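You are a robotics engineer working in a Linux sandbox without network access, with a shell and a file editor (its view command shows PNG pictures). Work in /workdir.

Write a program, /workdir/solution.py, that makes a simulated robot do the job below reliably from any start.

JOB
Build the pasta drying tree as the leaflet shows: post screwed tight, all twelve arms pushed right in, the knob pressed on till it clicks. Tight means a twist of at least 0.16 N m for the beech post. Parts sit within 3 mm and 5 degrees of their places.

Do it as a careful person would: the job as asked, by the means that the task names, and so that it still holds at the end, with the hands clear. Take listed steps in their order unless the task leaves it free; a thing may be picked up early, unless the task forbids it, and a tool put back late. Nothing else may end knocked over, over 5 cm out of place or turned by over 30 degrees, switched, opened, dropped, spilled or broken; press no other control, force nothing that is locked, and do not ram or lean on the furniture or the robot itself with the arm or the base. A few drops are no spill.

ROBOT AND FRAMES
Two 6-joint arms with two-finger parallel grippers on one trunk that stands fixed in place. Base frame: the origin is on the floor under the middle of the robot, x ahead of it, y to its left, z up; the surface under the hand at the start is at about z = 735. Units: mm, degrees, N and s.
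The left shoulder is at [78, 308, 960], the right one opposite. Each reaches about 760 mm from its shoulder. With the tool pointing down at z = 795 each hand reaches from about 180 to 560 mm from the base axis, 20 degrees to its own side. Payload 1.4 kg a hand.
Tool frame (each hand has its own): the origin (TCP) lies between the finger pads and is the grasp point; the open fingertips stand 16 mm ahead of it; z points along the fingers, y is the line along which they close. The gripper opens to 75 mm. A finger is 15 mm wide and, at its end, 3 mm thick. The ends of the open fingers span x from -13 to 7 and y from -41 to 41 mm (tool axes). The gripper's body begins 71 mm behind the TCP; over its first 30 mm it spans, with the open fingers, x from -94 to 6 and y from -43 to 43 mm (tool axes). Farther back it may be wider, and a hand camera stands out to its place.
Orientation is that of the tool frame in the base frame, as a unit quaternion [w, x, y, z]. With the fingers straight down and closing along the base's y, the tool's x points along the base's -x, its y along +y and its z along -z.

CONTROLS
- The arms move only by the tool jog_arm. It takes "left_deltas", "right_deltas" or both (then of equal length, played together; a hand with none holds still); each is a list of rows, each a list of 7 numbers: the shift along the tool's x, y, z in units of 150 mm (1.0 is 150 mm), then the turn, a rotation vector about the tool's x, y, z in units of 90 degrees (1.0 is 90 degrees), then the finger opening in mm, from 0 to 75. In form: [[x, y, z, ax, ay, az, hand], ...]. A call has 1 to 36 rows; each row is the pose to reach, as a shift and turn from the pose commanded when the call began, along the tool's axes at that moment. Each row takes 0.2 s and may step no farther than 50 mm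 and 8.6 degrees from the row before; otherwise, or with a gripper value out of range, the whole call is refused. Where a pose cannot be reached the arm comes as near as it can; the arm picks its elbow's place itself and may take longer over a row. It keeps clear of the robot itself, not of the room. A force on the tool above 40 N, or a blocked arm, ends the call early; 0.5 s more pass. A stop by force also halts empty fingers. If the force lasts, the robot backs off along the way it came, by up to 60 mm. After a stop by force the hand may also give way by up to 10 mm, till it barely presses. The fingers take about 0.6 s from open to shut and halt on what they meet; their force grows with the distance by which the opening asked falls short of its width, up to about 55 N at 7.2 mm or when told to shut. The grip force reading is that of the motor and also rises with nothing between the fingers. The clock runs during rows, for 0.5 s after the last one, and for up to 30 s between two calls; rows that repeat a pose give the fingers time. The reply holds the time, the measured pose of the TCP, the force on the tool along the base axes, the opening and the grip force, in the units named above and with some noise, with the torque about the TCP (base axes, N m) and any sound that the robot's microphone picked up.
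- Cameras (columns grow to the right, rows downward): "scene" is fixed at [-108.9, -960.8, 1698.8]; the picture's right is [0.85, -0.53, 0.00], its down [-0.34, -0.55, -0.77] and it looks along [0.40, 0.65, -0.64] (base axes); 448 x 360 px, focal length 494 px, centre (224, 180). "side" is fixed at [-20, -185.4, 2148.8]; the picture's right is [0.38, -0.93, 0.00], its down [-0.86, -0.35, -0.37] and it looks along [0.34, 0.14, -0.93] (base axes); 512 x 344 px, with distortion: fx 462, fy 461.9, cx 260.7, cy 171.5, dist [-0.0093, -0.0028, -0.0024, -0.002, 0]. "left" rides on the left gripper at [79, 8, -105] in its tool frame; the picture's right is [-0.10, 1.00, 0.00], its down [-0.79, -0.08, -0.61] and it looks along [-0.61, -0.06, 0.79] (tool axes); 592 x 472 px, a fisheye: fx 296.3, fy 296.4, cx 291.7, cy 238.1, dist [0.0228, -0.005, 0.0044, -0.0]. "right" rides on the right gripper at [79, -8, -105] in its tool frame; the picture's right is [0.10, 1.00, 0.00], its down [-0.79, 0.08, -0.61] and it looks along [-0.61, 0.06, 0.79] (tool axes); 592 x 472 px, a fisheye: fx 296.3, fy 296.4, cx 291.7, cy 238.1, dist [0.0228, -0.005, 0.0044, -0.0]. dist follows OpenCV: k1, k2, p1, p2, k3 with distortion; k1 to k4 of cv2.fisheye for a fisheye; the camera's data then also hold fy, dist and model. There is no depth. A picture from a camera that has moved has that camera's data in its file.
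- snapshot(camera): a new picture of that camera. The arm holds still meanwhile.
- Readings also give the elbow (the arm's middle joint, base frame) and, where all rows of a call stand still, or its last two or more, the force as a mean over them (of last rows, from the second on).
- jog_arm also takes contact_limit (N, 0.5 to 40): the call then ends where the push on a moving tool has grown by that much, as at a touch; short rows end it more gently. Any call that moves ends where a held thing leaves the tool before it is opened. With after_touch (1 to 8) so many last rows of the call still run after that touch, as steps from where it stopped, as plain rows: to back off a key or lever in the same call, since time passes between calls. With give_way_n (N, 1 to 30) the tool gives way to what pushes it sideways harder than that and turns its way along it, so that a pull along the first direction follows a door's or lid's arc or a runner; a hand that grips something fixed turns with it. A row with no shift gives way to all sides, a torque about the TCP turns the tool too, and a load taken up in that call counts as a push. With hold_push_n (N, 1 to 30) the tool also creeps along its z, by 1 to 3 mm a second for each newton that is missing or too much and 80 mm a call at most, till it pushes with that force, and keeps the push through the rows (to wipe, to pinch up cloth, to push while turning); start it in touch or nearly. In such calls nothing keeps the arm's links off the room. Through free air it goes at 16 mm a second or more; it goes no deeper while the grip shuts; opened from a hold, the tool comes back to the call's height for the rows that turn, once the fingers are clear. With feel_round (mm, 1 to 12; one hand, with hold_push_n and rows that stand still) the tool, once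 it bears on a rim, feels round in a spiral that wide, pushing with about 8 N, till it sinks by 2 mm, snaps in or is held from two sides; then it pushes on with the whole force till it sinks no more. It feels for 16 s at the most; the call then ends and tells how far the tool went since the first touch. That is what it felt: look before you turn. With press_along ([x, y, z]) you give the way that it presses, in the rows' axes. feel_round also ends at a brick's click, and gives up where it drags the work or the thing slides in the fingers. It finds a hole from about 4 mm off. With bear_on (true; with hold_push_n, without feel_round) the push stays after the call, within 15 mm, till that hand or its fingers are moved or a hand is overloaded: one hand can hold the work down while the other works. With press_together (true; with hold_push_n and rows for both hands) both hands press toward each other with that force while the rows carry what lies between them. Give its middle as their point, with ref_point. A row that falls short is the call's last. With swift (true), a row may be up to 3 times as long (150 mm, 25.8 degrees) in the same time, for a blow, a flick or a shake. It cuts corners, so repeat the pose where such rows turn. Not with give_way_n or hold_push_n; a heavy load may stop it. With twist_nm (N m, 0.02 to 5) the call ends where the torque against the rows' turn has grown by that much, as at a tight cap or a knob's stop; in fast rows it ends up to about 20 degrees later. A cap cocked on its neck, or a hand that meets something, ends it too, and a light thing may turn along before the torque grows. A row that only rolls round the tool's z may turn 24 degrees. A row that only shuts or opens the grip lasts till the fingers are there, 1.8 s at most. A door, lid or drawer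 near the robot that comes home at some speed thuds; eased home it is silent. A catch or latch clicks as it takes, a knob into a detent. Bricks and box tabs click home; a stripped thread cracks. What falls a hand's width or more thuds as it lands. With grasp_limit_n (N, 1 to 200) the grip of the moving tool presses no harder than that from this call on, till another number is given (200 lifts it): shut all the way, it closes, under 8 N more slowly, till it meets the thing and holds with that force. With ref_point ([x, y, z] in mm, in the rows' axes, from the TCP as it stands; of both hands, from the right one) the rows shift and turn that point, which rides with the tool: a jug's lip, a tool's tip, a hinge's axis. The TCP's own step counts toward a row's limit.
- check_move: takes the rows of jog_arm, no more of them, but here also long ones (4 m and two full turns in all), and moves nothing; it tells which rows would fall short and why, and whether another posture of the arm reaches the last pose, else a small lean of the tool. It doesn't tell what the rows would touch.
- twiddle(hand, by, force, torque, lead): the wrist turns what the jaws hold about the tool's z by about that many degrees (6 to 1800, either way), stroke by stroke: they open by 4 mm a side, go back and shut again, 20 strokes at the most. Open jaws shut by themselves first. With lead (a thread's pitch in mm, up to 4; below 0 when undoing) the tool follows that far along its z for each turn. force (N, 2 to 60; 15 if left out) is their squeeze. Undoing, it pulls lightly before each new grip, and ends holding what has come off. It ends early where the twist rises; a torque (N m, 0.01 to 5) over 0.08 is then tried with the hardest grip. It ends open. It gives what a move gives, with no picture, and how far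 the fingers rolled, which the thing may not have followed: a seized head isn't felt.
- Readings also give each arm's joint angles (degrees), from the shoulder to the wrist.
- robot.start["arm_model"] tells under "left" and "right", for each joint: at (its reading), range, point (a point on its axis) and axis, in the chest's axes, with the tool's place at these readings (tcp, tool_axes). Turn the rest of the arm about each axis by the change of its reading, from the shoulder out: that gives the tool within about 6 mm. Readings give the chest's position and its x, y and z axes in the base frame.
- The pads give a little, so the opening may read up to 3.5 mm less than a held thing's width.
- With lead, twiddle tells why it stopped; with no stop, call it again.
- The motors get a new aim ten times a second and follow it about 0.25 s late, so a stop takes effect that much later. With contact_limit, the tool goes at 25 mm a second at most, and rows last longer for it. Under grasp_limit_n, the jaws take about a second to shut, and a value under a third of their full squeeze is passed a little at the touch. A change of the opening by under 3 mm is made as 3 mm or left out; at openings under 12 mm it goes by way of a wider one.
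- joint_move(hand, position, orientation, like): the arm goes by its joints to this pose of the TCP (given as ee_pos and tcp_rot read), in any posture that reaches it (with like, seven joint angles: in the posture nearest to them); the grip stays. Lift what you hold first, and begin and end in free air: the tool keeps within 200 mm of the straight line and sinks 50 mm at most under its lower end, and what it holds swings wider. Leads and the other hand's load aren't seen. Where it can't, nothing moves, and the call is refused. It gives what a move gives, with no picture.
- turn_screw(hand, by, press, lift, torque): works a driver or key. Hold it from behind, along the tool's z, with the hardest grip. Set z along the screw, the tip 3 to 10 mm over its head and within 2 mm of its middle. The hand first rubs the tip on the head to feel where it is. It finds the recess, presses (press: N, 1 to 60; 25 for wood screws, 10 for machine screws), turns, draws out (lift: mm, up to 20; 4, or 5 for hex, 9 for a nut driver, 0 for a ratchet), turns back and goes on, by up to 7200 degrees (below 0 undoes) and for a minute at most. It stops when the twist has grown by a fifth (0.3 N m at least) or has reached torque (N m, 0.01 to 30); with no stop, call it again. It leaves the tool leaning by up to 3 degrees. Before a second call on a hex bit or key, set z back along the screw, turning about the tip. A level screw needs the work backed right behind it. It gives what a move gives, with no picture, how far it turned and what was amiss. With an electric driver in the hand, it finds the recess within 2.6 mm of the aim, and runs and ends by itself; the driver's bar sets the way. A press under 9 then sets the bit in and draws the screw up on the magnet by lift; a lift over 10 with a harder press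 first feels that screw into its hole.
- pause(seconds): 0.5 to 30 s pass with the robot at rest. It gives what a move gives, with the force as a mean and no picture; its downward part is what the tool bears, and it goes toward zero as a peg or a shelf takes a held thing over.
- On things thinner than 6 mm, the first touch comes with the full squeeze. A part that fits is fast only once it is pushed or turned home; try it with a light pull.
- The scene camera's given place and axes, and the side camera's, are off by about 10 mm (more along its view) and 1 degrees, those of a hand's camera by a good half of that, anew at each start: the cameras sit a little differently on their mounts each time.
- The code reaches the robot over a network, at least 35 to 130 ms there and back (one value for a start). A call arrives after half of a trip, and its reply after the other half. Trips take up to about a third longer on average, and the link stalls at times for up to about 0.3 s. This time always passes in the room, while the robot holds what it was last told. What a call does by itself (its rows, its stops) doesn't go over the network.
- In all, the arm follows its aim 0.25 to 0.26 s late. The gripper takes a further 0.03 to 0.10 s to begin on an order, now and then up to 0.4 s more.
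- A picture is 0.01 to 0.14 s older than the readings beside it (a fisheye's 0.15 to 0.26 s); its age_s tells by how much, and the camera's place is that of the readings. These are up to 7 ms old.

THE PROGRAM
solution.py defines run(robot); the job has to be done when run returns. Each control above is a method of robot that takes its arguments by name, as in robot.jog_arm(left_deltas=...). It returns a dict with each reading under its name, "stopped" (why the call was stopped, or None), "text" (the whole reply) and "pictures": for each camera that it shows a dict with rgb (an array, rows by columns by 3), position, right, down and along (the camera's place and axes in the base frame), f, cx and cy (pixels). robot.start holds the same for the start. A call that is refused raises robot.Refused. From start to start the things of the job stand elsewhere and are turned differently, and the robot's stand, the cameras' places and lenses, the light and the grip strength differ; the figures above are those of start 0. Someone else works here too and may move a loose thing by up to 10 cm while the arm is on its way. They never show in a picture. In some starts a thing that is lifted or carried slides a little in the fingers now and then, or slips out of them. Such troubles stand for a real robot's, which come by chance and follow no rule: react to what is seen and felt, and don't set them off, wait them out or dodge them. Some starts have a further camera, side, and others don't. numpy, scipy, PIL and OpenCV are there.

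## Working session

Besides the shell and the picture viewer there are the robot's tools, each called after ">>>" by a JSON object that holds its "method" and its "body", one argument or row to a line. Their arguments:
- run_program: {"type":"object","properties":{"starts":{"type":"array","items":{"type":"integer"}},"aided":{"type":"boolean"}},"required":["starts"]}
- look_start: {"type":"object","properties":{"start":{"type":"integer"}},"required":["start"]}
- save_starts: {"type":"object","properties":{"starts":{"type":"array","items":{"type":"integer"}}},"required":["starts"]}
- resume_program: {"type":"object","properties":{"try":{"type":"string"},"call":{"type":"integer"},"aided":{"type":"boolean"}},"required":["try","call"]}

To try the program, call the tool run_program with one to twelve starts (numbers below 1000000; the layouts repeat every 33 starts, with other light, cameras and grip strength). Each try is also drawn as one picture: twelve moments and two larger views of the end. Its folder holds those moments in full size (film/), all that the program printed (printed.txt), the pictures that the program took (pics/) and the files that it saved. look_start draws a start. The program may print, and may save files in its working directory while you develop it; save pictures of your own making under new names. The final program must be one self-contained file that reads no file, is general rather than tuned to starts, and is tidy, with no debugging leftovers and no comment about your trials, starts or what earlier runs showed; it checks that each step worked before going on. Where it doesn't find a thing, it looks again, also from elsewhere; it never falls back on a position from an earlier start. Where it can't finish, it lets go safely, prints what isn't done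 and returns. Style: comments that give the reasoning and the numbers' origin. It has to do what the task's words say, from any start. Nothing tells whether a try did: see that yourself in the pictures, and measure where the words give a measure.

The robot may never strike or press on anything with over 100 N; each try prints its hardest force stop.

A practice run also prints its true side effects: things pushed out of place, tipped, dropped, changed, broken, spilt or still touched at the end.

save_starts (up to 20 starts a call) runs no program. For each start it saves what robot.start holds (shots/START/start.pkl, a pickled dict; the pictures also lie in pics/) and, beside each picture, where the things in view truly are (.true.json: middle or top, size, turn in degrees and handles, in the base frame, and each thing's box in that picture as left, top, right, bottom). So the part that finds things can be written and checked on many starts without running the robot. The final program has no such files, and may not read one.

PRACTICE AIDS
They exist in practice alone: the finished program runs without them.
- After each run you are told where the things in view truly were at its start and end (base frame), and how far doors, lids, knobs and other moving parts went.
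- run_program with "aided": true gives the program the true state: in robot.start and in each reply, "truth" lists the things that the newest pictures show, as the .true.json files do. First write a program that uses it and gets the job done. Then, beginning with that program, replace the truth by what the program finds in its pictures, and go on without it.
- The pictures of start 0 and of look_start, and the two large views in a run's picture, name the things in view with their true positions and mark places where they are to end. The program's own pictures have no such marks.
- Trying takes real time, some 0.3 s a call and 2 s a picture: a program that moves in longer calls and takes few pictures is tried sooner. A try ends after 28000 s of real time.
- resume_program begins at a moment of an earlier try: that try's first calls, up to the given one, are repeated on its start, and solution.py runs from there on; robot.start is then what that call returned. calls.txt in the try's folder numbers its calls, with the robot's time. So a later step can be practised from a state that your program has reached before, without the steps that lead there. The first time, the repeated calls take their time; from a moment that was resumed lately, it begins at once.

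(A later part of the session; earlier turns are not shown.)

```bash
cd /workdir && sed -n 1,330p src/p2_vision.py
```

```text
# ---------------------------------------------------------------- shapes

Solid = namedtuple("Solid", "colour a b r")     # a cylinder from a to b, or a ball where a == b


def upright(colour, low, high, r):
    return Solid(colour, low * Z, high * Z, r)


def hole_frame(level, half):
    """In the post's frame: origin on the post's axis, z out of the hole, x down the post."""
    return along(heading(HOLE_TURN * level + 180 * half), HOLE_Z[level] * Z, -Z)


def in_hole(level, half, depth=HOLE_DEPTH):
    """In the post's frame: an arm so deep in its hole, where it droops by its play."""
    return hole_frame(level, half) @ frame(spin(1, 2), (POST_R - depth) * Z)


FOOT = [upright("marble", 0, FOOT_RIM, FOOT_R)]
POST = [upright("wood", 0, POST_H, POST_R), upright("wood", POST_H, POST_H + SPIGOT_H, SPIGOT_R)]
DOWEL = [upright("wood", 0, DOWEL_L, DOWEL_R)]
KNOB = [upright("red", 0, COLLAR_H, COLLAR_R), upright("red", BALL_Z, BALL_Z, BALL_R)]
RACK = [Solid("wood", np.array([-DOWEL_L / 2, y, 0]), np.array([DOWEL_L / 2, y, 0]), DOWEL_R)
        for y in RACK_PITCH * (np.arange(6) - 2.5)]
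RACK_RAILS = ([Solid(None, np.array([x, -112, -7]), np.array([x, 112, -7]), 7) for x in (-50, 50)]
              + [Solid(None, np.array([-50, y, -20]), np.array([50, y, -20]), 6) for y in (-105, 105)])
STUD = [upright(None, FOOT_H, FOOT_H + STUD_H, STUD_R)]
TREE = POST + [upright("marble", -FOOT_H, FOOT_RIM - FOOT_H, FOOT_R)]   # in the post's frame
HOLES = [(level, half) for level in range(6) for half in (0, 1)]

# Outline of the open +y finger in the tool frame, as the hand camera sees it: inner edge, outer edge.
FINGER_EDGES = (
    np.array([[4.0, 37.4, 16.2], [-5.3, 37.5, 16.4], [-10.6, 37.6, 10.8], [-18.5, 37.6, 1.7],
              [-36.5, 38.8, -18.6], [-55.3, 40.1, -39.4]]),
    np.array([[6.0, 40.6, 13.7], [6.0, 41.8, 6.6], [6.0, 43.2, -1.6], [6.3, 44.8, -11.1],
              [6.5, 47.2, -17.6], [6.8, 52.9, -32.0], [7.0, 58.0, -44.9]]))
FINGER_TIP = np.array([6.1, 38.8, 15.9])
# The same finger as balls (x, y, z, radius), with y from its inner face.
FINGER_BALLS = np.array([[3, 1.5, 13, 3], [-4, 1.5, 13, 3], [0, 3, 1, 5], [-15, 3, 0, 5], [0, 5, -15, 6],
                         [-15, 5, -15, 6], [-30, 5, -17, 6], [-4, 9, -35, 10], [-25, 9, -35, 10],
                         [-46, 8, -36, 9], [-8, 13, -56, 14], [-37, 13, -56, 14], [-64, 11, -58, 12]])

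# Points of an outline: where they are, the way the outline runs, the way off the thing, its colour.
Outline = namedtuple("Outline", "points tangents normals colours")
COLOURS = ("wood", "marble", "red", "dark")


def stretch(colour, points, tangents, normals, keep=slice(None)):
    full = [np.broadcast_to(v, points.shape)[keep] for v in (points, tangents, normals)]
    return Outline(*full, np.full(len(full[0]), COLOURS.index(colour)))


def solid_outline(solid, eye):
    """The outline of a solid seen from eye, with a point about every 4 pixels."""
    colour, a, b, r = solid
    step = to_segment(eye, a, b) / 75
    turn = np.linspace(0, 360, int(np.clip(2 * np.pi * r / step, 14, 90)), endpoint=False)
    length, sight = norm(b - a), eye - a
    if length == 0:
        ring = heading(turn) @ along(sight)[:3, :3].T
        k = r / norm(sight)
        normals = k * unit(sight) + np.sqrt(1 - k * k) * ring
        return [stretch(colour, a + r * normals, np.cross(ring, sight), normals)]
    axis, found = (b - a) / length, []
    ring = heading(turn) @ along(axis)[:3, :3].T
    for end, outward in ((a, -axis), (b, axis)):
        sight = unit(eye - end - r * ring)
        face, side = sight @ outward, dot(sight, ring)
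        on_outline = (face * side < 0) & (abs(side) > 0.25 * np.sqrt(1 - face ** 2))
        rim = end + r * ring - BEVEL * np.where((abs(side) > abs(face))[:, None], ring, outward)
        found.append(stretch(colour, rim, np.cross(axis, ring), ring + outward, on_outline))
    across = eye - a - axis * dot(eye - a, axis)
    k = r / norm(across)
    if k < 0.9:
        run = np.linspace(3, length - 3, int(np.clip(length / step, 2, 30)))[:, None] * axis
        for side in (1, -1):
            normal = k * unit(across) + side * np.sqrt(1 - k * k) * np.cross(axis, unit(across))
            found.append(stretch(colour, a + run + r * normal, axis, normal))
    return found


def hole_outline(hole, eye):
    """The mouth of a hole in the post's round side, where it faces the eye."""
    down, side, out = hole_frame(*hole)[:3, :3].T
    c, s = heading(np.arange(0, 360, 22.5))[:, :2].T[..., None]
    facing = DOWEL_R * s * side + np.sqrt(POST_R ** 2 - (DOWEL_R * s) ** 2) * out
    points = HOLE_Z[hole[0]] * Z + DOWEL_R * c * down + facing
    return stretch("wood", points, c * side - s * down, -c * down - s * side,
                   dot(unit(facing), unit(eye - points)) > 0.4)


def finger_outline():
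    found = []
    for mirror in ([1, 1, 1], [1, -1, 1]):
        for edge, way in zip(FINGER_EDGES, (-Y, Y)):
            run = np.diff(edge * mirror, axis=0)
            found += [stretch("dark", edge[:-1] * mirror + t * run, run, way * mirror)
                      for t in (0.17, 0.5, 0.83)]
        found.append(stretch("dark", np.tile(FINGER_TIP * mirror, (3, 1)), Y, X + Z))
    return found


def finger_balls(opening):
    finger = FINGER_BALLS + [0, opening / 2, 0, 0]
    return np.vstack([finger, finger * [1, -1, 1, 1]])


def hidden(eye, points, solids, grow):
    """Which points lie behind or inside one of the solids, grown by so many mm."""
    if not solids:
        return np.zeros(len(points), bool)
    a, b, r = (np.array([s[i] for s in solids]) for i in (1, 2, 3))
    axis, length, start, ray = unit(b - a), norm(b - a), eye - a, points - eye
    start_along, ray_along = dot(start, axis), ray @ axis.T + 1e-9
    A = dot(ray, ray)[:, None] - ray_along ** 2 + 1e-9
    B = ray @ start.T - ray_along * start_along
    root = B * B - A * (dot(start, start) - start_along ** 2 - (r + grow) ** 2)
    half = np.sqrt(np.maximum(root, 0))
    ends = np.where(length > 0, grow, 1.0)
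    t0, t1 = (-ends - start_along) / ray_along, (length + ends - start_along) / ray_along
    enter = np.maximum(np.maximum((-B - half) / A, np.minimum(t0, t1)), 0)
    leave = np.minimum(np.minimum((-B + half) / A, np.maximum(t0, t1)), 1)
    return (leave > enter).any(1)


class Thing:
    """A rigid part. Its pose is in the base frame, or in the tool frame of the arm that holds it."""

    def __init__(self, name, solids, slot=None, frame_=(), width=0.0, weight=0.0):
        self.name, self.solids, self.slot = name, list(solids), slot
        self.width, self.weight = width, weight     # mm where it is gripped, and kg
        self.frame = list(frame_)               # solids that are in the way, but not fitted to pictures
        self.pose, self.holder, self.holes = None, None, []
        self.fast = False                       # whether it stays where it is when it is let go
        self.freedom = np.ones(6)               # how it moves when it is disturbed

    def world(self):
        return self.holder.tool() @ self.pose if self.holder else self.pose

    def solids_at(self, pose, frames=False):
        return [Solid(s.colour, carry(pose, s.a), carry(pose, s.b), s.r)
                for s in self.solids + self.frame * frames]

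    def outline(self, pose, eye, others=()):
        """The visible outline in the base frame; without solids the thing is the open fingers."""
        local = carry(inv(pose), eye)
        found = [part for s in self.solids for part in solid_outline(s, local)]
        found += [hole_outline(hole, local) for hole in self.holes]
        points, tangents, normals, colours = map(np.concatenate, zip(*(found or finger_outline())))
        keep = ~hidden(local, points, self.solids, -BEVEL) & ~hidden(local, points, self.frame, 2)
        points = carry(pose, points)
        keep &= ~hidden(eye, points, others, 0.5)
        R = pose[:3, :3].T
        return Outline(points[keep], unit(tangents[keep]) @ R, unit(normals[keep]) @ R, colours[keep])


# ---------------------------------------------------------------- pictures

def sample(image, uv):
    uv = np.asarray(uv, np.float32)
    if uv.size == 0:
        return np.zeros(uv.shape[:-1] + image.shape[2:], np.float32)
    values = cv2.remap(image, uv.reshape(len(uv), -1, 2), None, cv2.INTER_LINEAR)
    return values.reshape(uv.shape[:-1] + image.shape[2:])


class View:
    """One picture of a hand camera, with maps of how much each pixel looks like each material."""

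    def __init__(self, arm, picture):
        self.arm, self.rgb = arm, np.asarray(picture["rgb"], np.float32)
        self.focal = np.array([picture["f"], picture["fy"]])
        self.centre, self.dist = np.array([picture["cx"], picture["cy"]]), picture["dist"]
        axes = np.column_stack([picture[k] for k in ("right", "down", "along")])
        self.q = arm.heed(frame(axes, picture["position"]) @ inv(arm.mount))
        self.classify()

    def classify(self):
        """Colours are taken relative to the table's green, which cancels cast and exposure."""
        r, g, b = cv2.split(np.log(cv2.GaussianBlur(self.rgb, (0, 0), 0.6) + 4))
        red, blue = r - g, b - g
        if self.arm.green is None:
            table = ((red + blue < -0.28) & (red < -0.04) & (blue < 0)) & (g > 3.5)
            self.arm.green = np.median([red[table], blue[table], g[table]], axis=1)
        red, blue = red - self.arm.green[0], blue - self.arm.green[1]
        # In a highlight red is the first to clip; there it is told from blue, between grey and beech.
        red = np.where(self.rgb[..., 0] > 245, np.maximum(red, np.minimum(0.52 - 2 * blue, 0.45)), red)
        self.table = (ramp(abs(red + 0.02), 0.15, 0.11) * ramp(abs(blue), 0.13, 0.09)).astype(np.float32)
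        sure = (abs(red) < 0.05) & (abs(blue) < 0.04)
        light = g - (np.median(g[sure]) if sure.mean() > 0.03 else self.arm.green[2])
        # Against the green, (red, blue) is (0.23, 0.13) for anything grey, (0.45, -0.15) for beech,
        # beyond (0.55, -0.2) and darker for the racks, and (1.3, 0) for the knob.
        grey = ramp(red - blue, 0.36, 0.26) * ramp(red + blue, 0.14, 0.24)
        wood = (ramp(red - blue, 0.3, 0.42) * ramp(red, 0.16, 0.26) * ramp(red, 0.85, 0.72)
                * ramp(light - 2.5 * (red - 0.5), -0.35, -0.1))
        self.maps = np.dstack([wood, grey * ramp(light, -0.7, -0.4), ramp(red + 0.5 * blue, 0.62, 0.8),
                               ramp(light, -0.1, -0.5)]).astype(np.float32)
        self.soft = cv2.GaussianBlur(self.maps, (0, 0), 2)
        self.light = light.astype(np.float32)
        # Left out: the black grippers, and the picture's border and dark corners.
        rows, columns = np.indices(g.shape)
        blind = (grey > 0.3) & (light < -0.3) | (light < -1.6)
        blind = cv2.morphologyEx(blind.astype(np.uint8), cv2.MORPH_OPEN, np.ones((5, 5)))
        blind |= np.hypot(columns - self.centre[0], rows - self.centre[1]) > 1.08 * self.focal[0]
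        self.clear = 1 - cv2.dilate(blind, np.ones((5, 5)), borderValue=1).astype(np.float32)

    def camera(self):
        return self.arm.camera(self.q)

    def project(self, camera, points):
        """Pixels of points in the base frame, by OpenCV's fisheye model."""
        local = (points - place(camera)) @ camera[:3, :3]
        off = norm(local[..., :2]) + 1e-9
        t = np.minimum(np.arctan2(off, local[..., 2]), 1.5)
        bent = t * np.polyval(list(self.dist[::-1]) + [1], t * t)
        return self.centre + self.focal * local[..., :2] * (bent / off)[..., None]

    def trace(self, camera, outline):
        """An outline's pixels, and its normals in the picture."""
        uv = self.project(camera, outline.points)
        run = unit(self.project(camera, outline.points + 0.1 * outline.tangents) - uv)
        normals = run[:, ::-1] * [1, -1]
        off = self.project(camera, outline.points + 0.1 * outline.normals) - uv
        return uv, normals * np.sign(dot(off, normals))[:, None]

    def share(self, maps, uv, colours):
        """How much each pixel is of its point's colour; uv has one row for each point."""
        return sample(maps, uv)[np.arange(len(uv)), ..., colours]

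    def edges(self, uv, normals, colours, reach):
        """How far along each normal the colour ends, to a fraction of a pixel, and whether it does."""
        steps = np.arange(-reach - 3, reach + 3.1, 0.5)
        line = uv[:, None] + steps[:, None] * normals[:, None]
        profile = cv2.GaussianBlur(sample(self.rgb, line), (7, 1), 1.2)
        slope = norm(profile[:, 2:] - profile[:, :-2])
        inside, light = self.share(self.maps, line, colours), sample(self.light, line)
        before, peak, after = slope[:, 3:-5], slope[:, 4:-4], slope[:, 5:-3]
        # Beech also ends at a step to something darker, the fingers at one to something lighter.
        drop = (light[:, :-10] - light[:, 10:]) * np.array([1, 0, 0, -1])[colours][:, None]
        ends = (inside[:, :-10] > 0.4) & ((inside[:, 10:] < 0.4) | (drop > 0.35))
        score = peak * (ends & (peak >= before) & (peak >= after) & (peak > 5))
        best = (score * np.exp(-0.5 * (steps[5:-5] / reach) ** 2)).argmax(1)
        a, b, c, found = (v[np.arange(len(uv)), best] for v in (before, peak, after, score))
        return steps[5:-5][best] + 0.25 * (a - c) / np.minimum(a - 2 * b + c, -1e-6), found > 0

    def likeness(self, thing, pose):
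        """Summed over the outline: the thing's colour just inside, less that just outside."""
        camera = self.camera()
        outline = thing.outline(pose, place(camera))
        uv, normals = self.trace(camera, outline)
        inner, outer = (self.share(self.soft, uv + k * normals, outline.colours) for k in (-2.5, 2.5))
        return (sample(self.clear, uv) * (inner - outer - 0.2)).sum()


# ---------------------------------------------------------------- estimation

# An arm's errors. Means and spreads are those found by fitting this model to pictures of the racks.
OFFSET, WANDER, SAG, BASE, MOUNT, BIAS = (slice(a, b) for a, b in
                                          ((0, 6), (6, 12), (12, 17), (17, 23), (23, 29), (29, 30)))
ERRORS = 30
WANDER_SPREAD = np.array([0.1, 0.08, 0.1, 0.15, 0.2, 0.2])
WANDER_RANGE = 40.0                             # joint travel over which the wander is forgotten
ERROR_MEAN = np.r_[0, 0.3, 0.1, np.zeros(9), 0.03, 0.03, 0.5, 0.9, -0.6, 0, 0, 0, 0, -1, np.zeros(8)]
ERROR_SPREAD = np.r_[0.7, 0.7, 0.6, 2.6, 1.8, 3.0,          # joint offsets
                     WANDER_SPREAD,                         # what changes from posture to posture
                     0.03, 0.04, 0.2, 0.3, 0.5,             # sag of joints 2 to 6 per N m
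                     20, 20, 20, 0.15, 0.3, 0.1,            # the shoulder's shift and tilt
                     3.5, 3.5, 7.0, 0.35, 0.35, 0.35,       # the camera's on its mount
                     0.3]                                   # pixels by which blur moves an edge
TRUE_AT = np.array([430.0, 300, 820])           # pointing down here, a hand's place reads true to 1 mm
GEAR_PLAY = np.array([0.09, 0.02, 0.0, 0.01, 0.03, 0.04])
PICTURE_SPREAD = np.array([0.15, 0.15, 0.15, 0.05, 0.05, 0.05, 0.12])   # anew with each picture
SURPRISE = 30.0                                 # squared deviations beyond which a fit is doubted
EDGE_SPREAD, EDGE_COUNT = 0.35, 40              # pixels; neighbours err alike, so few count in full
# How much of an outline fits a picture, how far off it was, and the filter's step and covariance by it.
Fit = namedtuple("Fit", "share surprising twist correction P")


def lever(axes, points, centre):
    """Twists at centre (one a column) for a degree about each axis through its point."""
    return np.vstack([np.cross(axes, centre - points).T * RAD, axes.T])


def mover(pose, centre):
    """Twists at centre for shifts along, and turns about, the axes of a pose."""
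    axes = pose[:3, :3]
    return np.hstack([np.vstack([axes, np.zeros((3, 3))]), lever(axes.T, place(pose), centre)])


class Arm:
    """One arm: what it reads, what it was told, and where it truly is."""

    def __init__(self, name, slot):
        self.name, self.slot, self.side = name, slot, 1 if name == "left" else -1
        # The camera's nominal place on the tool, from the task text.
        mirror = np.array([1, self.side, 1])
        self.mount = along([-0.609, -0.0596, 0.791] * mirror, [79.1, 7.8, -104.5] * mirror,
                           [-0.0973, 0.9953, 0] * mirror * self.side)
        self.error, self.green, self.seen_at = ERROR_MEAN.copy(), None, np.zeros(6)
        self.read = self.q = self.told = self.force = self.torque = None
        self.width = self.grip = 75.0
        self.load = 0.0
        self.trust = 30                         # how many readings in free air the told pose is worth

    def heed(self, pose):
        """Takes a reading of the tool's pose. The links trail the motors by the gears' play."""
        self.read = joints_for(self.side, pose)
        self.q = np.clip(self.read if self.q is None else self.q, self.read - GEAR_PLAY, self.read + GEAR_PLAY)
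        return self.q

    def memory(self, q):
        return np.exp(-norm(q - self.seen_at) / WANDER_RANGE)

    def bend(self, q):
        """True joint angles less the read ones."""
        sag = np.r_[0, self.error[SAG]] * weight_torques(*chain(self.side, q), self.load)
        return self.error[OFFSET] + self.memory(q) * self.error[WANDER] + sag

    def base(self):
        shift, tilt = self.error[BASE].reshape(2, 3)
        return shifted(swung(frame(), SHOULDER * [1, self.side, 1], tilt), shift)

    def tool(self, q=None):
        q = self.q if q is None else q
        return self.base() @ chain(self.side, q + self.bend(q))[0]

    def camera(self, q=None):
```

```bash
cd /workdir && sed -n 330,700p src/p2_vision.py
```

```text
    def camera(self, q=None):
        return self.tool(q) @ self.mount @ nudged(frame(), self.error[MOUNT])

    def reading_for(self, T):
        """The joint readings at which the tool truly is at T."""
        q = joints_for(self.side, inv(self.base()) @ T)
        return q - self.bend(q - self.bend(q))

    def rough_reading_for(self, T):
        """The same for many poses at once, without the sag."""
        return joints_for(self.side, inv(self.base()) @ T) - self.error[OFFSET]

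    def influence(self, q, centre):
        """The tool's twist at centre for a unit of each error."""
        tool, points, axes = chain(self.side, q + self.bend(q))
        joints = lever(axes @ self.base()[:3, :3].T, carry(self.base(), points), centre)
        S = np.zeros((6, ERRORS))
        S[:, OFFSET] = S[:, WANDER] = joints
        S[:, SAG] = (joints * weight_torques(tool, points, axes, self.load))[:, 1:]
        S[:, BASE] = mover(frame(p=SHOULDER * [1, self.side, 1]), centre)
        return S


class Tracker:
    """The Kalman filter over the arms' errors and the things' poses."""

    def __init__(self):
        self.arms = [Arm("left", 0), Arm("right", ERRORS)]
        self.things = []
        self.P = np.diag(np.tile(ERROR_SPREAD, 2) ** 2)
        self.random = np.random.default_rng(0)
        for arm in self.arms:
            at = TRUE_AT * [1, arm.side, 1]
            q, S = joints_for(arm.side, frame(TOOL_DOWN, at)), np.zeros((3, 2 * ERRORS))
            S[:, arm.slot:arm.slot + ERRORS] = arm.influence(q, at)[:3]
            S[:, arm.slot:arm.slot + ERRORS][:, WANDER] = 0
            gain = self.P @ S.T @ np.linalg.inv(S @ self.P @ S.T + np.eye(3))
            self.P -= gain @ S @ self.P
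            self.correct(gain @ (at - place(arm.tool(q))))

    def add(self, name, solids, frame_=(), **sizes):
        thing = Thing(name, solids, len(self.P), frame_, **sizes)
        self.things.append(thing)
        self.P = np.pad(self.P, (0, 6))
        return thing

    def put(self, thing, pose, spread, holder=None):
        """Gives a thing a new pose; spread is that of its shifts and turns in the base frame."""
        rows = slice(thing.slot, thing.slot + 6)
        self.P[rows] = self.P[:, rows] = 0
        thing.pose, thing.holder = (inv(holder.tool()) @ pose if holder else pose), holder
        thing.freedom = np.asarray(spread) / max(spread)
        self.loosen(thing, spread)

    def loosen(self, thing, spread, about=None):
        """Allows for the thing having moved by about so much, along and round the axes of a pose."""
        about = frame(p=place(thing.world())) if about is None else about
        M = mover(inv(thing.holder.tool()) @ about if thing.holder else about, place(thing.pose)) * spread
        self.P[thing.slot:thing.slot + 6, thing.slot:thing.slot + 6] += M @ M.T

    def tie(self, thing, view):
        """A thing found in one picture shares that picture's errors in place and azimuth."""
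        rows = slice(thing.slot, thing.slot + 6)
        S = self.influence(view, thing, place(thing.pose))[:6] * np.array([[1, 1, 0, 0, 0, 1]]).T
        S[:, rows] = 0
        F = np.eye(len(self.P))
        F[rows] -= S
        self.P = F @ self.P @ F.T

    def solids(self, without=(), frames=False):
        return [s for t in self.things if t.pose is not None and t not in without
                for s in t.solids_at(t.world(), frames)]

    def drift(self, arm, q):
        """What a picture told about the wander fades as the joints move on."""
        kept = 0.97 * arm.memory(q)
        rows = arm.slot + np.arange(ERRORS)[WANDER]
        arm.error[WANDER] *= kept
        self.P[rows] *= kept
        self.P[:, rows] *= kept
        self.P[rows, rows] += (1 - kept ** 2) * WANDER_SPREAD ** 2
        arm.seen_at = q

    def influence(self, view, thing, centre):
        """How the states move a thing against the camera (six rows) and its edges (the seventh)."""
        arm, S = view.arm, np.zeros((7, len(self.P)))
        own = S[:, arm.slot:arm.slot + ERRORS]
        own[:6] -= arm.influence(view.q, centre)
        own[:6, MOUNT] -= mover(view.camera(), centre)
        own[6, BIAS] = thing.slot is not None
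        axes = np.eye(3)
        if thing.holder:
            q = view.q if thing.holder is arm else thing.holder.q
            S[:6, thing.holder.slot:thing.holder.slot + ERRORS] += thing.holder.influence(q, centre)
            axes = thing.holder.tool(q)[:3, :3]
        if thing.slot is not None:
            S[:6, thing.slot:thing.slot + 6] = np.kron(np.eye(2), axes)
        return S

    @staticmethod
    def pixel_moves(view, camera, points, centre):
        """How each point's pixel moves with a twist at centre: points x 2 x 6."""
        uv = view.project(camera, points)
        by_shift = np.stack([view.project(camera, points + 0.1 * e) - uv for e in (X, Y, Z)], -1) / 0.1
        return np.concatenate([by_shift, np.cross((points - centre)[:, None], by_shift) * RAD], -1)

    def search(self, view, camera, outline, centre, C):
        """Among twists drawn from the covariance C, the one that lays the outline best on its colour."""
        uv, normals = view.trace(camera, outline)
        J = self.pixel_moves(view, camera, outline.points, centre)
        root, best = np.linalg.cholesky(C), np.zeros(6)
        pixels = np.sqrt(np.median(((J @ root) ** 2).sum((1, 2))))
        scale = 1.4
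        while scale * pixels > 1.5:
            draws = best + scale * self.random.normal(size=(500, 6)) * (np.arange(500) > 0)[:, None]
            moved = uv[:, None] + np.swapaxes(J @ root @ draws.T, 1, 2)
            inner, outer = (view.share(view.soft, moved + k * normals[:, None], outline.colours)
                            for k in (-3, 3))
            best = draws[((inner - outer).mean(0) - 0.004 * dot(draws, draws)).argmax()]
            scale *= 0.45
        return root @ best

    def match(self, view, thing):
        """Fits a thing's outline to a picture; None where too little of the thing is in view."""
        arm, camera = view.arm, view.camera()
        pose = arm.tool(view.q) @ thing.pose if thing.holder is arm else thing.world()
        centre, eye = place(pose), place(camera)
        if thing.solids and max(s.r for s in thing.solids) * view.focal[0] < 3.3 * norm(centre - eye):
            return None
        others = self.solids([thing], frames=True) if thing.solids else []
        if thing.holder is not arm:             # in a strong light the fingers do not look black
            balls = finger_balls(arm.width + 6)
            others += [Solid(None, at, at, r + 1) for at, r in zip(carry(arm.tool(view.q), balls[:, :3]), balls[:, 3])]
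        S = self.influence(view, thing, centre)
        C = S @ self.P @ S.T + np.diag(PICTURE_SPREAD ** 2 + np.r_[[norm(centre - eye) / 1000] * 3, 0, 0, 0, 0] ** 2)
        bias = arm.error[BIAS][0] if thing.solids else 0
        change = np.zeros(7)
        for reach in (None, 4, 3, 2, 2):
            outline = thing.outline(nudged(pose, change), eye, others)
            uv, normals = view.trace(camera, outline)
            shown = sample(view.clear, uv - (2 if thing.solids else -5) * normals) > 0.9
            if thing.solids:
                shown &= sample(view.clear, uv + normals) > 0.9
            if shown.sum() < 14:
                return None
            outline, uv, normals = Outline(*(v[shown] for v in outline)), uv[shown], normals[shown]
            if reach is None:
                change[:6] = self.search(view, camera, outline, centre, C[:6, :6])
                continue
            offsets, found = view.edges(uv, normals, outline.colours, reach)
            moves = self.pixel_moves(view, camera, outline.points, centre + change[:3])
            J = np.c_[np.einsum("ni,nij->nj", normals, moves), np.ones(len(uv))]
            wanted = offsets - bias + J[:, :6] @ change[:6]
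            for tolerance in (reach / 2, reach / 4, reach / 4):
                weights = found / (1 + ((wanted - J @ change) / tolerance) ** 2)
                weights *= min(1, EDGE_COUNT / (found.sum() + 1)) / EDGE_SPREAD ** 2
                H = J.T @ (J * weights[:, None])
                damp = np.linalg.inv(np.eye(7) + H @ C)
                pull = damp @ J.T @ (weights * wanted)
                change = C @ pull
        fits = found & (abs(wanted - J @ change) < 1)
        blended = (view.share(view.maps, uv + 2.5 * normals, outline.colours) > 0.4) & ~found
        blended &= view.share(view.maps, uv - 2.5 * normals, outline.colours) > 0.4
        share = fits.sum() / max(14, len(uv) - 0.7 * blended.sum())
        dbg_see(view, thing, uv, fits, share, change, pull @ change, wanted - J @ change)  #D
        K = self.P @ S.T
        return Fit(share * (fits.sum() >= 10), pull @ change > SURPRISE, change, K @ pull, self.P - K @ damp @ H @ K.T)

    def learn(self, fit):
        self.P = (fit.P + fit.P.T) / 2
        self.correct(fit.correction)

    def see(self, view, thing, doubt=True):
        """Learns from a thing's outline if half of it fits; returns the share that does, or None."""
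        fit = self.match(view, thing)
        if fit and fit.surprising:
            # Rather than bend the arms' model to it, suppose that the thing has moved.
            if not (doubt and thing.solids and fit.share > 0.6):
                return 0.0
            self.loosen(thing, thing.freedom * (1 + norm(fit.twist[:3]) + norm(fit.twist[3:6])))
            return self.see(view, thing, doubt=False)
        if fit and fit.share >= 0.5:
            self.learn(fit)
        return fit and fit.share

    def correct(self, change):
        for arm in self.arms:
            arm.error += change[arm.slot:arm.slot + ERRORS]
        for thing in self.things:
            if thing.pose is not None:
                thing.pose = nudged(thing.pose, change[thing.slot:thing.slot + 6])

    def see_fingers(self, view):
        """The open fingers show how the camera sits on its mount."""
        fingers = Thing("fingers", [])
        fingers.pose, fingers.holder = frame(), view.arm
        return self.see(view, fingers)


# ---------------------------------------------------------------- finding things

CELL = 3.0                                      # the maps from above cover what the arms can reach
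GRID = np.stack(np.meshgrid(np.arange(120, 780, CELL), np.arange(-690, 690, CELL), [0.0],
                            indexing="ij"), -1)[:, :, 0]


def from_above(views, height, known=()):
    """Maps of the colours, and of bare table, on a level plane, as seen past the known solids."""
    total, weight = 0, 1e-3
    for view in views:
        camera = view.camera()
        uv = view.project(camera, GRID + height * Z)
        slant = unit(place(camera) - GRID - height * Z)[..., 2]
        w = sample(view.clear, uv) * np.maximum(slant, 0) ** 2
        w *= ~hidden(place(camera), (GRID + height * Z).reshape(-1, 3), known, 2.5).reshape(w.shape)
        total = total + w[..., None] * np.dstack([sample(view.maps, uv), sample(view.table, uv)])
        weight = weight + w
    return dict(zip(COLOURS + ("table",), np.moveaxis(np.float32(total / weight[..., None]), -1, 0)))


def patch(radius):
    """Offsets of the cells of a square patch."""
    steps = CELL * np.arange(-round(radius / CELL), round(radius / CELL) + 1)
    return np.stack(np.meshgrid(steps, steps, [0.0], indexing="ij"), -1)[:, :, 0]


def mean_over(image, mask):
    return cv2.filter2D(np.float32(image), -1, np.float32(mask / mask.sum()),
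                        borderType=cv2.BORDER_CONSTANT)


def ring(inner, outer):
    return (norm(patch(outer)) >= inner) & (norm(patch(outer)) <= outer)


def peak(score):
    at = np.unravel_index(score.argmax(), score.shape)
    return score[at], GRID[at]


def find_bars(image, length, radius, offsets=(0,)):
    """Best match of parallel bars with nothing beside them: its score, middle and azimuth."""
    cells, best = patch(np.hypot(length / 2, max(offsets)) + 2 * radius + 8), (-1,)
    for angle in np.arange(-90, 90, 4):
        lengthwise, across, _ = np.moveaxis(cells @ spin(2, angle), -1, 0)
        off = abs(across[..., None] - np.array(offsets)).min(-1)
        bars = (abs(lengthwise) < length / 2) & (off < radius)
        beside = (abs(lengthwise) < length / 2 + 14) & (off < radius + 14) & ~bars
        kernel = np.float32(bars / bars.sum() - beside / beside.sum())
        score, at = peak(cv2.filter2D(image, -1, kernel, borderType=cv2.BORDER_CONSTANT))
        best = max(best, (score, at, angle), key=lambda found: found[0])
    return best


def covered(solids, margin):
    """The cells under these solids."""
    return np.any([np.zeros(GRID.shape[:2], bool)] + [
        to_segment(GRID, s.a * [1, 1, 0], s.b * [1, 1, 0]) < s.r + margin for s in solids], 0)


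def guess_rack(views, side):
    """The rack on one side, from the single picture that shows it best; and that picture."""
    found = []
    for view in views:
        wood = from_above([view], TABLE + RACK_H)["wood"] * (side * GRID[..., 1] > -30)
        found.append(find_bars(wood, DOWEL_L, DOWEL_R, [s.a[1] for s in RACK]) + (view,))
    score, at, angle, view = max(found, key=lambda f: f[0])
    dbg("rack", side, [round(f[0], 2) for f in found], at, angle)  #D
    return (frame(spin(2, angle), at + (TABLE + RACK_H) * Z) if score > 0.3 else None), view


def guess_foot(views):
    """A white disc with little white round it, which tells it from the leaflet and the floor."""
    maps = from_above(views, TABLE + FOOT_RIM)
    around = ring(FOOT_R + 12, FOOT_R + 30)
    score, at = peak(mean_over(maps["marble"], ring(0, FOOT_R)) - mean_over(maps["marble"], around)
                     + 0.3 * mean_over(maps["table"], around))
    dbg("foot", score, at)  #D
    return [frame(p=at + TABLE * Z)] if score > 0.55 else []


def guess_knob(views):
    """Red on bare table (the leaflet has red on white); it stands or lies any way round."""
    maps = from_above(views, TABLE + BALL_R)
    score, at = peak(mean_over(maps["red"], ring(0, BALL_R))
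                     * ramp(mean_over(maps["table"], ring(28, 46)), 0.1, 0.4))
    dbg("knob", score, at)  #D
    if score < 0.3:
        return []
    cells = maps["red"] * (norm(GRID - at) < 35)
    at = (GRID * cells[..., None]).sum((0, 1)) / cells.sum() + TABLE * Z
    sink = (BALL_R - COLLAR_R) / BALL_Z
    ways = [unit(heading(a) + sink * Z) for a in range(0, 360, 20)]
    return ([frame(p=at + step) for step in 2 * patch(3).reshape(-1, 3)]
            + [along(way, at + COLLAR_R * Z - 22 * way * [1, 1, 0]) for way in ways])


def knob_hole(view, pose):
    """Above 0 if a knob at this pose shows its dark hole, below 0 if it ought to and does not."""
    camera = view.camera()
    face = carry(pose, np.array([1.5, 10.0])[:, None, None] * heading(np.arange(0, 360, 30)))
    hole, rim = np.median(sample(view.rgb, view.project(camera, face))[..., 0], 1)
    facing = -pose[:3, 2] @ unit(place(camera) - place(pose))
    return ramp(facing, 0.3, 0.6) * np.clip(0.7 - hole / (rim + 1), -0.3, 0.3)


def guess_post(views, known):
    """A thick bar of beech that lies (at times propped up at one end), or stands on its holder."""
    guesses, free = [], ~covered(known, 4)
    score, at, angle = find_bars(from_above(views, TABLE + POST_R + 4)["wood"] * free, POST_H, POST_R)
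    dbg("post lying", score, at, angle)  #D
    if score > 0.3:
        for rise in (0, -0.045, 0.045, -0.09, 0.09):
            way = unit(heading(angle) + rise * Z)
            guesses.append(along(way, at + (TABLE + POST_R + abs(rise) * POST_H / 2) * Z - way * POST_H / 2))
    slices = [from_above(views, TABLE + h) for h in (40, 100, 160, 220)]
    score, at = peak(np.mean([mean_over(s["wood"], ring(0, POST_R - 4)) for s in slices], 0) * free)
    dbg("post standing", score, at)  #D
    if score > 0.4:
        guesses.append(frame(p=at + (TABLE + 12) * Z))
    return guesses


def guess_dowel(views, known):
    """A thin bar of beech that no known thing explains: on the table, on a rack, or aslant."""
    score, at, angle, height = max((find_bars(from_above(views, TABLE + h, known)["wood"], DOWEL_L, DOWEL_R) + (h,)
                                    for h in (DOWEL_R, RACK_H + 4)), key=lambda found: found[0])
    dbg("stray", score, at, angle, height)  #D
    ways = [unit(heading(angle + turn) + rise * Z) for turn in (-3, 0, 3) for rise in np.linspace(-0.24, 0.24, 9)]
    return [along(way, at + (TABLE + h) * Z - way * DOWEL_L / 2 + aside * heading(angle + 90))
            for way in ways for h in (DOWEL_R, 14, RACK_H, 32) for aside in (-3, 0, 3)
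            if h - abs(way[2]) * DOWEL_L / 2 > 2 and score > 0.2]


def veins(view, centre):
    """The marble's fine pattern on rings round the post, a column for every 2 degrees; 0 where hidden."""
    points = centre + np.arange(30, 69, 2)[:, None, None] * heading(np.arange(0, 360, 2))
    uv = view.project(view.camera(), points)
    shown = cv2.erode(np.float32(sample(view.soft, uv)[..., 1] > 0.6), np.ones((3, 5)))
    light = sample(view.light, uv) * shown
    around = cv2.blur(light, (15, 5)) / (cv2.blur(shown, (15, 5)) + 1e-6)
    return np.clip(light - around, -0.12, 0.12) * shown


def has_turned(before, after):
    """Whether two patterns of veins differ by more than a turn of 12 degrees; alike, they match by 0.7 or more."""
    match = max((before * np.roll(after, step, 1)).sum() for step in range(-6, 7))
    dbg("veins", match / (norm(before.ravel()) * norm(after.ravel())))  #D
    return match < 0.6 * norm(before.ravel()) * norm(after.ravel())


def turned_to_holes(views, pose, holes, may_flip):
    """The post's pose turned about its axis, or end for end, to put the holes on the dark spots."""
    flip = frame(spin(0, 180), POST_H * Z)
    poses = np.array([pose @ end @ frame(spin(2, angle), slide * Z) for end in (frame(), flip)[:1 + may_flip]
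                      for slide in (0, -4, 4) for angle in range(0, 360, 4)])
    ways = np.array([hole_frame(*hole)[:3, 2] for hole in holes])
    mouths = POST_R * ways + HOLE_Z[[level for level, _ in holes]][:, None] * Z
    score = 0
    for view in views:
        camera = view.camera()
        below, middle, above = (view.project(camera, carry(poses, mouths + dz * Z)) for dz in (-11, 0, 11))
        facing = dot(ways @ np.swapaxes(poses[:, :3, :3], 1, 2), unit(place(camera) - carry(poses, mouths)))
        darker = np.minimum(sample(view.light, below), sample(view.light, above)) - sample(view.light, middle)
        wood = np.minimum(sample(view.maps, below), sample(view.maps, above))[..., 0]
        score = score + (ramp(facing, 0.3, 0.6) * wood * (np.clip(darker, 0, 0.6) - 0.1)).sum(1)
    dbg("holes", score.max(), score.reshape(-1, 270).max(1))  #D
    return poses[score.argmax()], score.max()
```

```bash
cd /workdir && python3 build.py && cat replay.py | head -40; time python3 t_arms.py runs/022* runs/021* runs/020* runs/019* runs/018* runs/017* 2>&1 | cut -c1-200 | tail -50
```

```text
"""replay.py rundir [exp=..] [ck=..]: runs the current sources on a try's recorded replies (draws the fits into v/)"""
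import sys,json,glob,subprocess,os,numpy as np,cv2
from PIL import Image
def load(d,extra=()):
    f=f'/tmp/dev_sol{os.getpid()}.py'
    subprocess.run(['python3','/workdir/build.py','out='+f,*extra],check=True)
    g={'__name__':'sol'}; exec(compile(open(f).read(),f,'exec'),g); return g
class Done(BaseException): pass
class Fake:
    class Refused(Exception): pass
    def __init__(s,d,first=0,g=None):
        s.G=g
        s.L=[json.loads(l) for l in open(d+'/calls.jsonl')]; s.P={}
        for f in sorted(glob.glob(d+'/pics/*t.json')): s.P.setdefault(tuple(json.load(open(f))['position']),[]).append(f[:-5]+'.png')
        s.start=s.L[0]['r']; s.L=[l for l in s.L[1:] if l['n']>first]
    def __getattr__(s,name):
        if name.startswith('__'): raise AttributeError(name)
        def call(**kw):
            def sig(n,k): return (n,k.get('camera'),sorted(x for x in k if x!='swift'),[round(v[-1][6]/4) for x,v in sorted(k.items()) if 'deltas' in x])
            size=lambda k:max([len(v) for x,v in k.items() if 'deltas' in x],default=0)
            small=lambda k:0<size(k)<=3 and 'grasp_limit_n' not in k
            same=lambda l:sig(l['name'],l['kw'])==sig(name,kw) and abs(size(l['kw'])-size(kw))<=max(1,size(kw)//3)
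            k=0
            while k<min(4,len(s.L)-1) and not same(s.L[k]) and small(s.L[k]['kw']): k+=1
            if not s.L or not same(s.L[k]):
                if small(kw) and s.__dict__.get('last'): s.G['DBG']['n']-=1; return s.last
                if not s.L or s.L[0]['name']!=name or s.L[0]['kw'].get('camera')!=kw.get('camera'): raise Done(f'{name} vs {s.L[0]["name"] if s.L else None} at {s.L and s.L[0]["n"]}')
                k=0
            del s.L[:k]; s.G['DBG']['n']=s.L[0]['n']; r=s.L.pop(0)['r']
            if name=='jog_arm': s.last=r
            for c,p in r.get('pictures',{}).items():
                fs=s.P[tuple(p['position'])]; p['rgb']=np.array(Image.open(fs.pop(0) if len(fs)>1 else fs[0]).convert('RGB'))
            return r
        return call
def drawer(g,tag=''):
    D={}
    def draw(v,t,uv,fits):
        n=getattr(v,'n',None) or g['DBG']['n']; v.n=n
        if n not in D: D[n]=cv2.resize(v.rgb.astype(np.uint8),None,fx=2,fy=2,interpolation=cv2.INTER_CUBIC)
        for q,f in zip(uv,fits): cv2.circle(D[n],tuple((q*2+.5).round().astype(int)),1,(0,60,255) if f else (255,0,255),-1)
022_start59 292 out [0.5 0.3 0.1 0.8 0.5 1.8] true [-0.2  0.7 -0.4  1.   0.1  1.3] fit 0.76
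021_start21 274 out [ 1.3  1.5  3.5  1.8  1.2 -1.1] true [1.1 0.7 2.6 0.1 1.2 0.1] fit 0.83
020_start25 239 out [1.  1.2] true [0.3 0.3] fit 0.96
020_start25 345 out [0.7 1.3 0.8 1.2 1.1 1.  0.6 1.6] true [0.8 0.6 0.1 0.1 0.2 0.9 0.6 0.6] fit 0.9
020_start25 359 out [1.2 1.2 1.  1.  1.2 1.2 1.2 1.3] true [0.8 0.6 0.1 0.1 0.2 0.9 0.6 0.6] fit 0.92
020_start25 516 out [1.4 1.6 1.4 1.3 1.3 0.3 2.1 2.5 2.4 0.9] true [ 0.6 -0.4  1.2  0.4  0.7  0.4  0.3  1.1  0.1  0.2] fit 0.48
020_start25 541 out [2.  1.5 1.3 1.1 0.9 0.2 3.  1.8 1.5 1.3] true [ 0.6 -0.4  1.2  0.4  0.7  0.4  0.3  1.1  0.1  0.2] fit 0.82
018_start28 374 out [1.6 1.3 1.5 0.9 1.5 1.5 2.  4.8] true [ 0.1  0.3  0.4  0.1  0.2 -0.3  1.3  4.4] fit 0.92
018_start28 469 out [2.  1.6 1.6 2.  1.4 0.9 1.8 5.9 1.3 1.5] true [ 0.9  0.2  0.4  0.3  1.1 -0.2  0.2  4.7  0.1  0.3] fit 0.74
017_start13 354 out [-0.9  1.6  0.9  3.1] true [ 0.2  0.9 -0.4  0.6] fit 0.91
017_start13 514 out [0.3 0.8 0.7 1.  0.9 1.4] true [0.1 1.4 0.2 0.3 0.4 0.6] fit 0.83
017_start13 610 out [0.5 0.9 1.3 1.8 0.2 0.6] true [0.1 1.4 0.2 0.3 0.4 0.6] fit 0.85
017_start13 706 out [ 0.5  0.8  1.7 -1.1  0.7  0.6] true [0.1 1.4 0.2 1.  0.4 0.6] fit 0.81
017_start13 807 out [ 1.5  1.5  0.8  1.5  2.1 -0.3] true [0.1 1.4 0.2 1.  0.4 0.6] fit 0.85
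017_start13 911 out [1.5 0.3 1.9 1.5 0.9 1.5] true [0.1 1.4 0.2 1.  0.4 0.6] fit 0.85
017_start2 325 out [-0.9  1.9  2.5  1.5] true [ 1.2 -0.4  1.2  0.3] fit 0.92
017_start2 489 out [1.5 0.8 1.4 0.9 1.4 1.5 0.7 0.9] true [ 0.2  1.4 -0.2  1.   0.2  0.5  0.3  1. ] fit 0.85
017_start2 503 out [ 1.5  0.9  1.5  0.7  1.6  1.3 -0.4 -0. ] true [ 0.2  1.4 -0.2  1.   0.2  0.5  0.3  1. ] fit 0.87
017_start2 517 out [1.6 1.  1.3 1.  1.5 1.5 0.9 0.6] true [ 0.2  1.4 -0.2  1.   0.2  0.5  0.3  1. ] fit 0.85
017_start2 531 out [ 1.5  0.7  1.4  1.   1.5  1.6  0.7 -0.5] true [ 0.2  1.4 -0.2  1.   0.2  0.5  0.3  1. ] fit 0.9
017_start2 545 out [ 1.5  0.9  1.   1.   1.2  1.2  0.1 -1.2] true [ 0.2  1.4 -0.2  1.   0.2  0.5  0.3  1. ] fit 0.86
017_start26 354 out [1.2 0.8] true [0.3 0.1] fit 0.97
017_start26 460 out [1.1 1.2] true [0.3 0.1] fit 0.97
017_start26 519 out [0.9 1.4] true [0.2 0.3] fit 0.95
017_start26 541 out [ 1. inf] true [0.9 1.8] fit 0.0
017_start7 464 out [ 1.6  0.5  0.9  1.4  1.5  1.1 -0.2  2.1  1.5  1.9 -1.1  1.6] true [1.  0.4 0.1 0.4 0.7 0.7 0.9 0.2 0.6 0.1 0.7 0.1] fit 0.64
real	1m16.635s
user	1m11.406s
sys	0m4.440s
```

```bash
cd /workdir && cat > /tmp/ed.py <<'E'
from sub import sub
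sub(6,'''        """For each hole, how far its arm stands out; infinite where no arm is seen."""''','''        """For each hole, how far its arm stands out; infinite where no arm is seen.

        The chamfered ends look up to 1.5 mm longer than they are, so the arms' median counts as 0.
        """''')
sub(6,'''        return {hole: place(inv(tree.pose @ in_hole(*hole)) @ dowel.pose)[2] if fit > GONE else np.inf
                for hole, dowel, fit in zip(HOLES, self.fitted, fits)}
''','''        out = [place(inv(tree.pose @ in_hole(*hole)) @ dowel.pose)[2] if fit > GONE else np.inf
               for hole, dowel, fit in zip(HOLES, self.fitted, fits)]
        return dict(zip(HOLES, out - np.clip(np.median(out), 0, 1.5)))
''')
sub(6,'''        """The arms sit loosely and may creep out as the tree is handled, so they are looked over again."""
        self.checks -= 1
        out = self.measure_arms(self.survey())
        dbg("arms out", np.array(list(out.values())).round(1))  #D
        self.proud = {hole: by for hole, by in out.items() if by > PROUD}
        self.checks *= bool(self.proud)
        for hole, by in self.proud.items():
            if self.checks and by < HOLE_DEPTH:     # the first push is below the 3.7 N that tip the tree
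                self.push_in(hole, CHECKS + 2 - self.checks)
''','''        """The arms sit loosely and may creep out as the tree is handled, so they are looked over again.

        The measure errs by some 0.7 mm, so each further round looks from elsewhere and asks for less.
        """
        again = CHECKS - self.checks
        self.variety = max(self.variety, again / 2)
        out = self.measure_arms(self.survey())
        dbg("arms out", np.array(list(out.values())).round(1))  #D
        self.proud = {hole: by for hole, by in out.items() if by > PROUD + again / 3}
        self.checks = self.checks - 1 if self.proud else 0
        for hole, by in self.proud.items():
            if self.checks and by < HOLE_DEPTH:     # the first push is below the 3.7 N that tip the tree
                self.push_in(hole, 3 + again)
''')
sub('harness.py','''    job.__class__=type('P',(J,),dict(play=play,''','''    def survey(self):
        for q in g['SURVEY']:
            goals={}
            for arm in self.arms:
                poses=q+np.outer(np.arange(6),[-4,-3,-7,6,0,0]); c=self.clearance(arm,poses,width=75,partner=())
                goals[arm]=poses[np.minimum(c,30).argmax()]
                if c.max()<20: g['dbg']('WARN survey',c.max(),arm.name,where())
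            self.travel(goals,75)
    def measure_arms(self,v): return {h:4*(self.checks==g['CHECKS'] and 'PUSH' in os.environ) for h in g['HOLES']}
    job.__class__=type('P',(J,),dict(survey=survey,measure_arms=measure_arms,play=play,''')
E
python3 /tmp/ed.py; cat h1.py hh.sh; rm -f /tmp/rp/state*.bin; time ./hs.sh
```

```text
def dry(job):
    while job.steps_left(): job.next_step()
    job.recover(True)
#!/bin/bash
# hh.sh exp starts...
cd /workdir; e=$1; shift; a=(); b=(); i=0
for s in "$@"; do if ((i++%2)); then b+=($s); else a+=($s); fi; done
export OMP_NUM_THREADS=1 OPENBLAS_NUM_THREADS=1
python3 harness.py exp=$e ${a[@]} > /tmp/h1.txt 2>&1 & python3 harness.py exp=$e ${b[@]} > /tmp/h2.txt 2>&1; wait; cat /tmp/h1.txt /tmp/h2.txt
6 route(-9, '') 445 pics 100 cpu 6.3
8 route(-11, '') body(-5, 'take/travel') 475 pics 102 cpu 4.7
9 route(-1, '') 422 pics 90 cpu 3.9
10 FAIL ('an arm is missing') ['next_step', 'fit_level', 'fetch_dowels', 'choose_dowel'] 5 388 pics 83 cpu 4.4
13 route(-11, '') 451 pics 96 cpu 5.2
14 route(-7, '') 567 pics 120 cpu 6.8
16 route(-16, '') FAIL ('no clear way for the right arm') ['next_step', 'screw_post', 'rest', 'travel', 'route'] 0 93 pics 14 cpu 2.3
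19 route(-4, '') 485 pics 105 cpu 5.5
20 route(-3, '') 453 pics 96 cpu 5.9
21 route(0, '') 438 pics 93 cpu 5.8
23 route(-1, '') 433 pics 93 cpu 5.2
24 route(-6, '') 458 pics 102 cpu 4.9
26 route(-3, '') 564 pics 120 cpu 7.7
27 route(0, '') body(-3, 'take/travel') 492 pics 108 cpu 8.0
31 route(-2, '') 418 pics 90 cpu 5.0
32 route(-3, '') 478 pics 105 cpu 5.1
times [410, 436, 460, 569, 455, 461, 445, 542, 475, 422, 388, 511, 426, 451, 567, 436, 93, 413, 439, 485, 453, 438, 455, 433, 458, 434, 564, 492, 500, 484, 453, 418, 478]
real	3m31.796s
user	6m38.681s
sys	0m5.657s
```

```bash
cd /workdir && grep -E "^\[16\]|^16 " /tmp/all.txt | cut -c1-220 | tail -22; ls -d runs/*_start10 runs/*_start43; grep -E "^\[10\]|^10 " /tmp/all.txt | cut -c1-200 | head -8
```

```text
[16] plan knob -inf None
[16] plan knob 117.44 ('right', array([ 397.25, -252.56,  750.5 ]), array([ 0.02, -0.05, -1.  ]), array([-0., -0., -1.]))
[16] plan knob 69.23 ('right', array([ 520., -280.,  735.]), array([ 0.34, -0.59, -0.73]), array([ 0.73, -0.  , -0.68]))
[16] post plan 76.48 ('right', (95, 19.0, 100))
[16] viewpoint -120 55 0 19.61 [(90.00219883233729, 15)]
[16] post off [  0.02  -0.   -10.    -0.    -0.    -0.  ]
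[16] viewpoint -60 55 0 22.71 [(90.00219883233729, 15), (-119.9999136722718, 80)]
[16] post off [ 0.02 -0.   -7.   -0.   -0.   -0.  ]
[16] post off [ 0.02 -0.    0.   -0.   -0.   -0.  ]
[16] rise 0.0
[16] route short by -15.79 [ 3.73 56.26]
16 FAIL Mishap('no clear way for the right arm') ['next_step', 'screw_post', 'rest', 'travel', 'route'] 0
16 robot s 93 pics 14 cpu 2.3
runs/007_start10
runs/020_start43
[10] plan knob 68.55 ('left', array([ 340., -180.,  735.]), array([-0.39, -0.53, -0.75]), array([ 0.37, -0.63, -0.68]))
[10] spot [460.  60. 735.] 246.63 112.24 6.0
[10] spot [380.  90. 735.] 95.55 149.88 14.36
[10] post plan 74.93 ('left', (125, 19.0, 110))
[10] viewpoint 120 55 0 13.59 [(19.99996760911189, 15)]
[10] post off [  0.   0. -10.   0.  -0.  -0.]
[10] viewpoint 75 70 -80 41.44 [(19.99996760911189, 15), (119.99997739791202, 80)]
[10] post off [ 0.  0. -7.  0. -0. -0.]
```

```bash
cd /workdir && cat > /tmp/h16.py <<'E'
def dry(job):
    print([d.pose is None for d in job.dowels], len(job.dowels))
    try:
        while job.steps_left() and job.level<1: job.next_step()
    except Mishap as e:
        arm=job.arms[1]; print(e, arm.told.round(), place(arm.tool()).round(), arm.tool()[:3,2].round(2), place(job.tree.pose), job.arms[0].told.round())
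        path=through([arm.told,REST],12)
        print(job.clearance(arm,path).round(), job.own_room(arm,path,job.hand_balls(arm)).round(), job.clearance(arm,path,[job.tree]).round(),sep='\n')
        job.recover(); print('recovered')
E
./hh.sh /tmp/h16.py 16 10 | grep -v "^\[" ; grep -n "Trouble" runs/020_start43/printed.txt | head; grep -m3 "review" runs/020_start43/dbg.txt | cut -c1-300
```

```text
no clear way for the right arm [ 65.  13. 140. -14. 155.  52.] [346. -69. 859.] [ 0.92 -0.16 -0.35] [358.6  -74.32 759.  ] [-35.   0.  90.  85.  90.   0.]
16 FAIL Mishap('no clear way for the right arm') ['recover', 'rest', 'travel', 'route'] 0
16 robot s 95 pics 14 cpu 3.7
10 robot s 245 pics 43 cpu 2.8
[12] review [('rack', array([0.98, 0.99, 0.98]))]
[12] review [('rack', array([1.  , 0.99, 1.  , 0.98]))]
[12] review [('rack', array([0.98, 0.98, 0.98])), ('rack', array([1.  , 1.  , 0.99, 0.98]))]
```

```bash
cd /workdir && ./hh.sh /tmp/h16.py 16 10 | grep -vE "^\[[0-9]+\] " 
```

```text
[False, False, False, False, False, False, False, False, False, False, False, False] 12
no clear way for the right arm [ 65.  13. 140. -14. 155.  52.] [346. -69. 859.] [ 0.92 -0.16 -0.35] [358.6  -74.32 759.  ] [-35.   0.  90.  85.  90.   0.]
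[  4. -23. -37. -22.  15.  67. 118. 108. 106.  89.  72.  56.]
[  4.  35.  61.  83. 104. 122. 140. 123. 106.  89.  72.  56.]
[  4.  35.  61.  83. 104. 122. 118. 108. 106.  89.  72.  56.]
16 FAIL Mishap('no clear way for the right arm') ['recover', 'rest', 'travel', 'route'] 0
16 robot s 95 pics 14 cpu 3.5
[False, False, False, False, False, True, False, False, False, False, False, False] 12
10 robot s 245 pics 43 cpu 2.8
```

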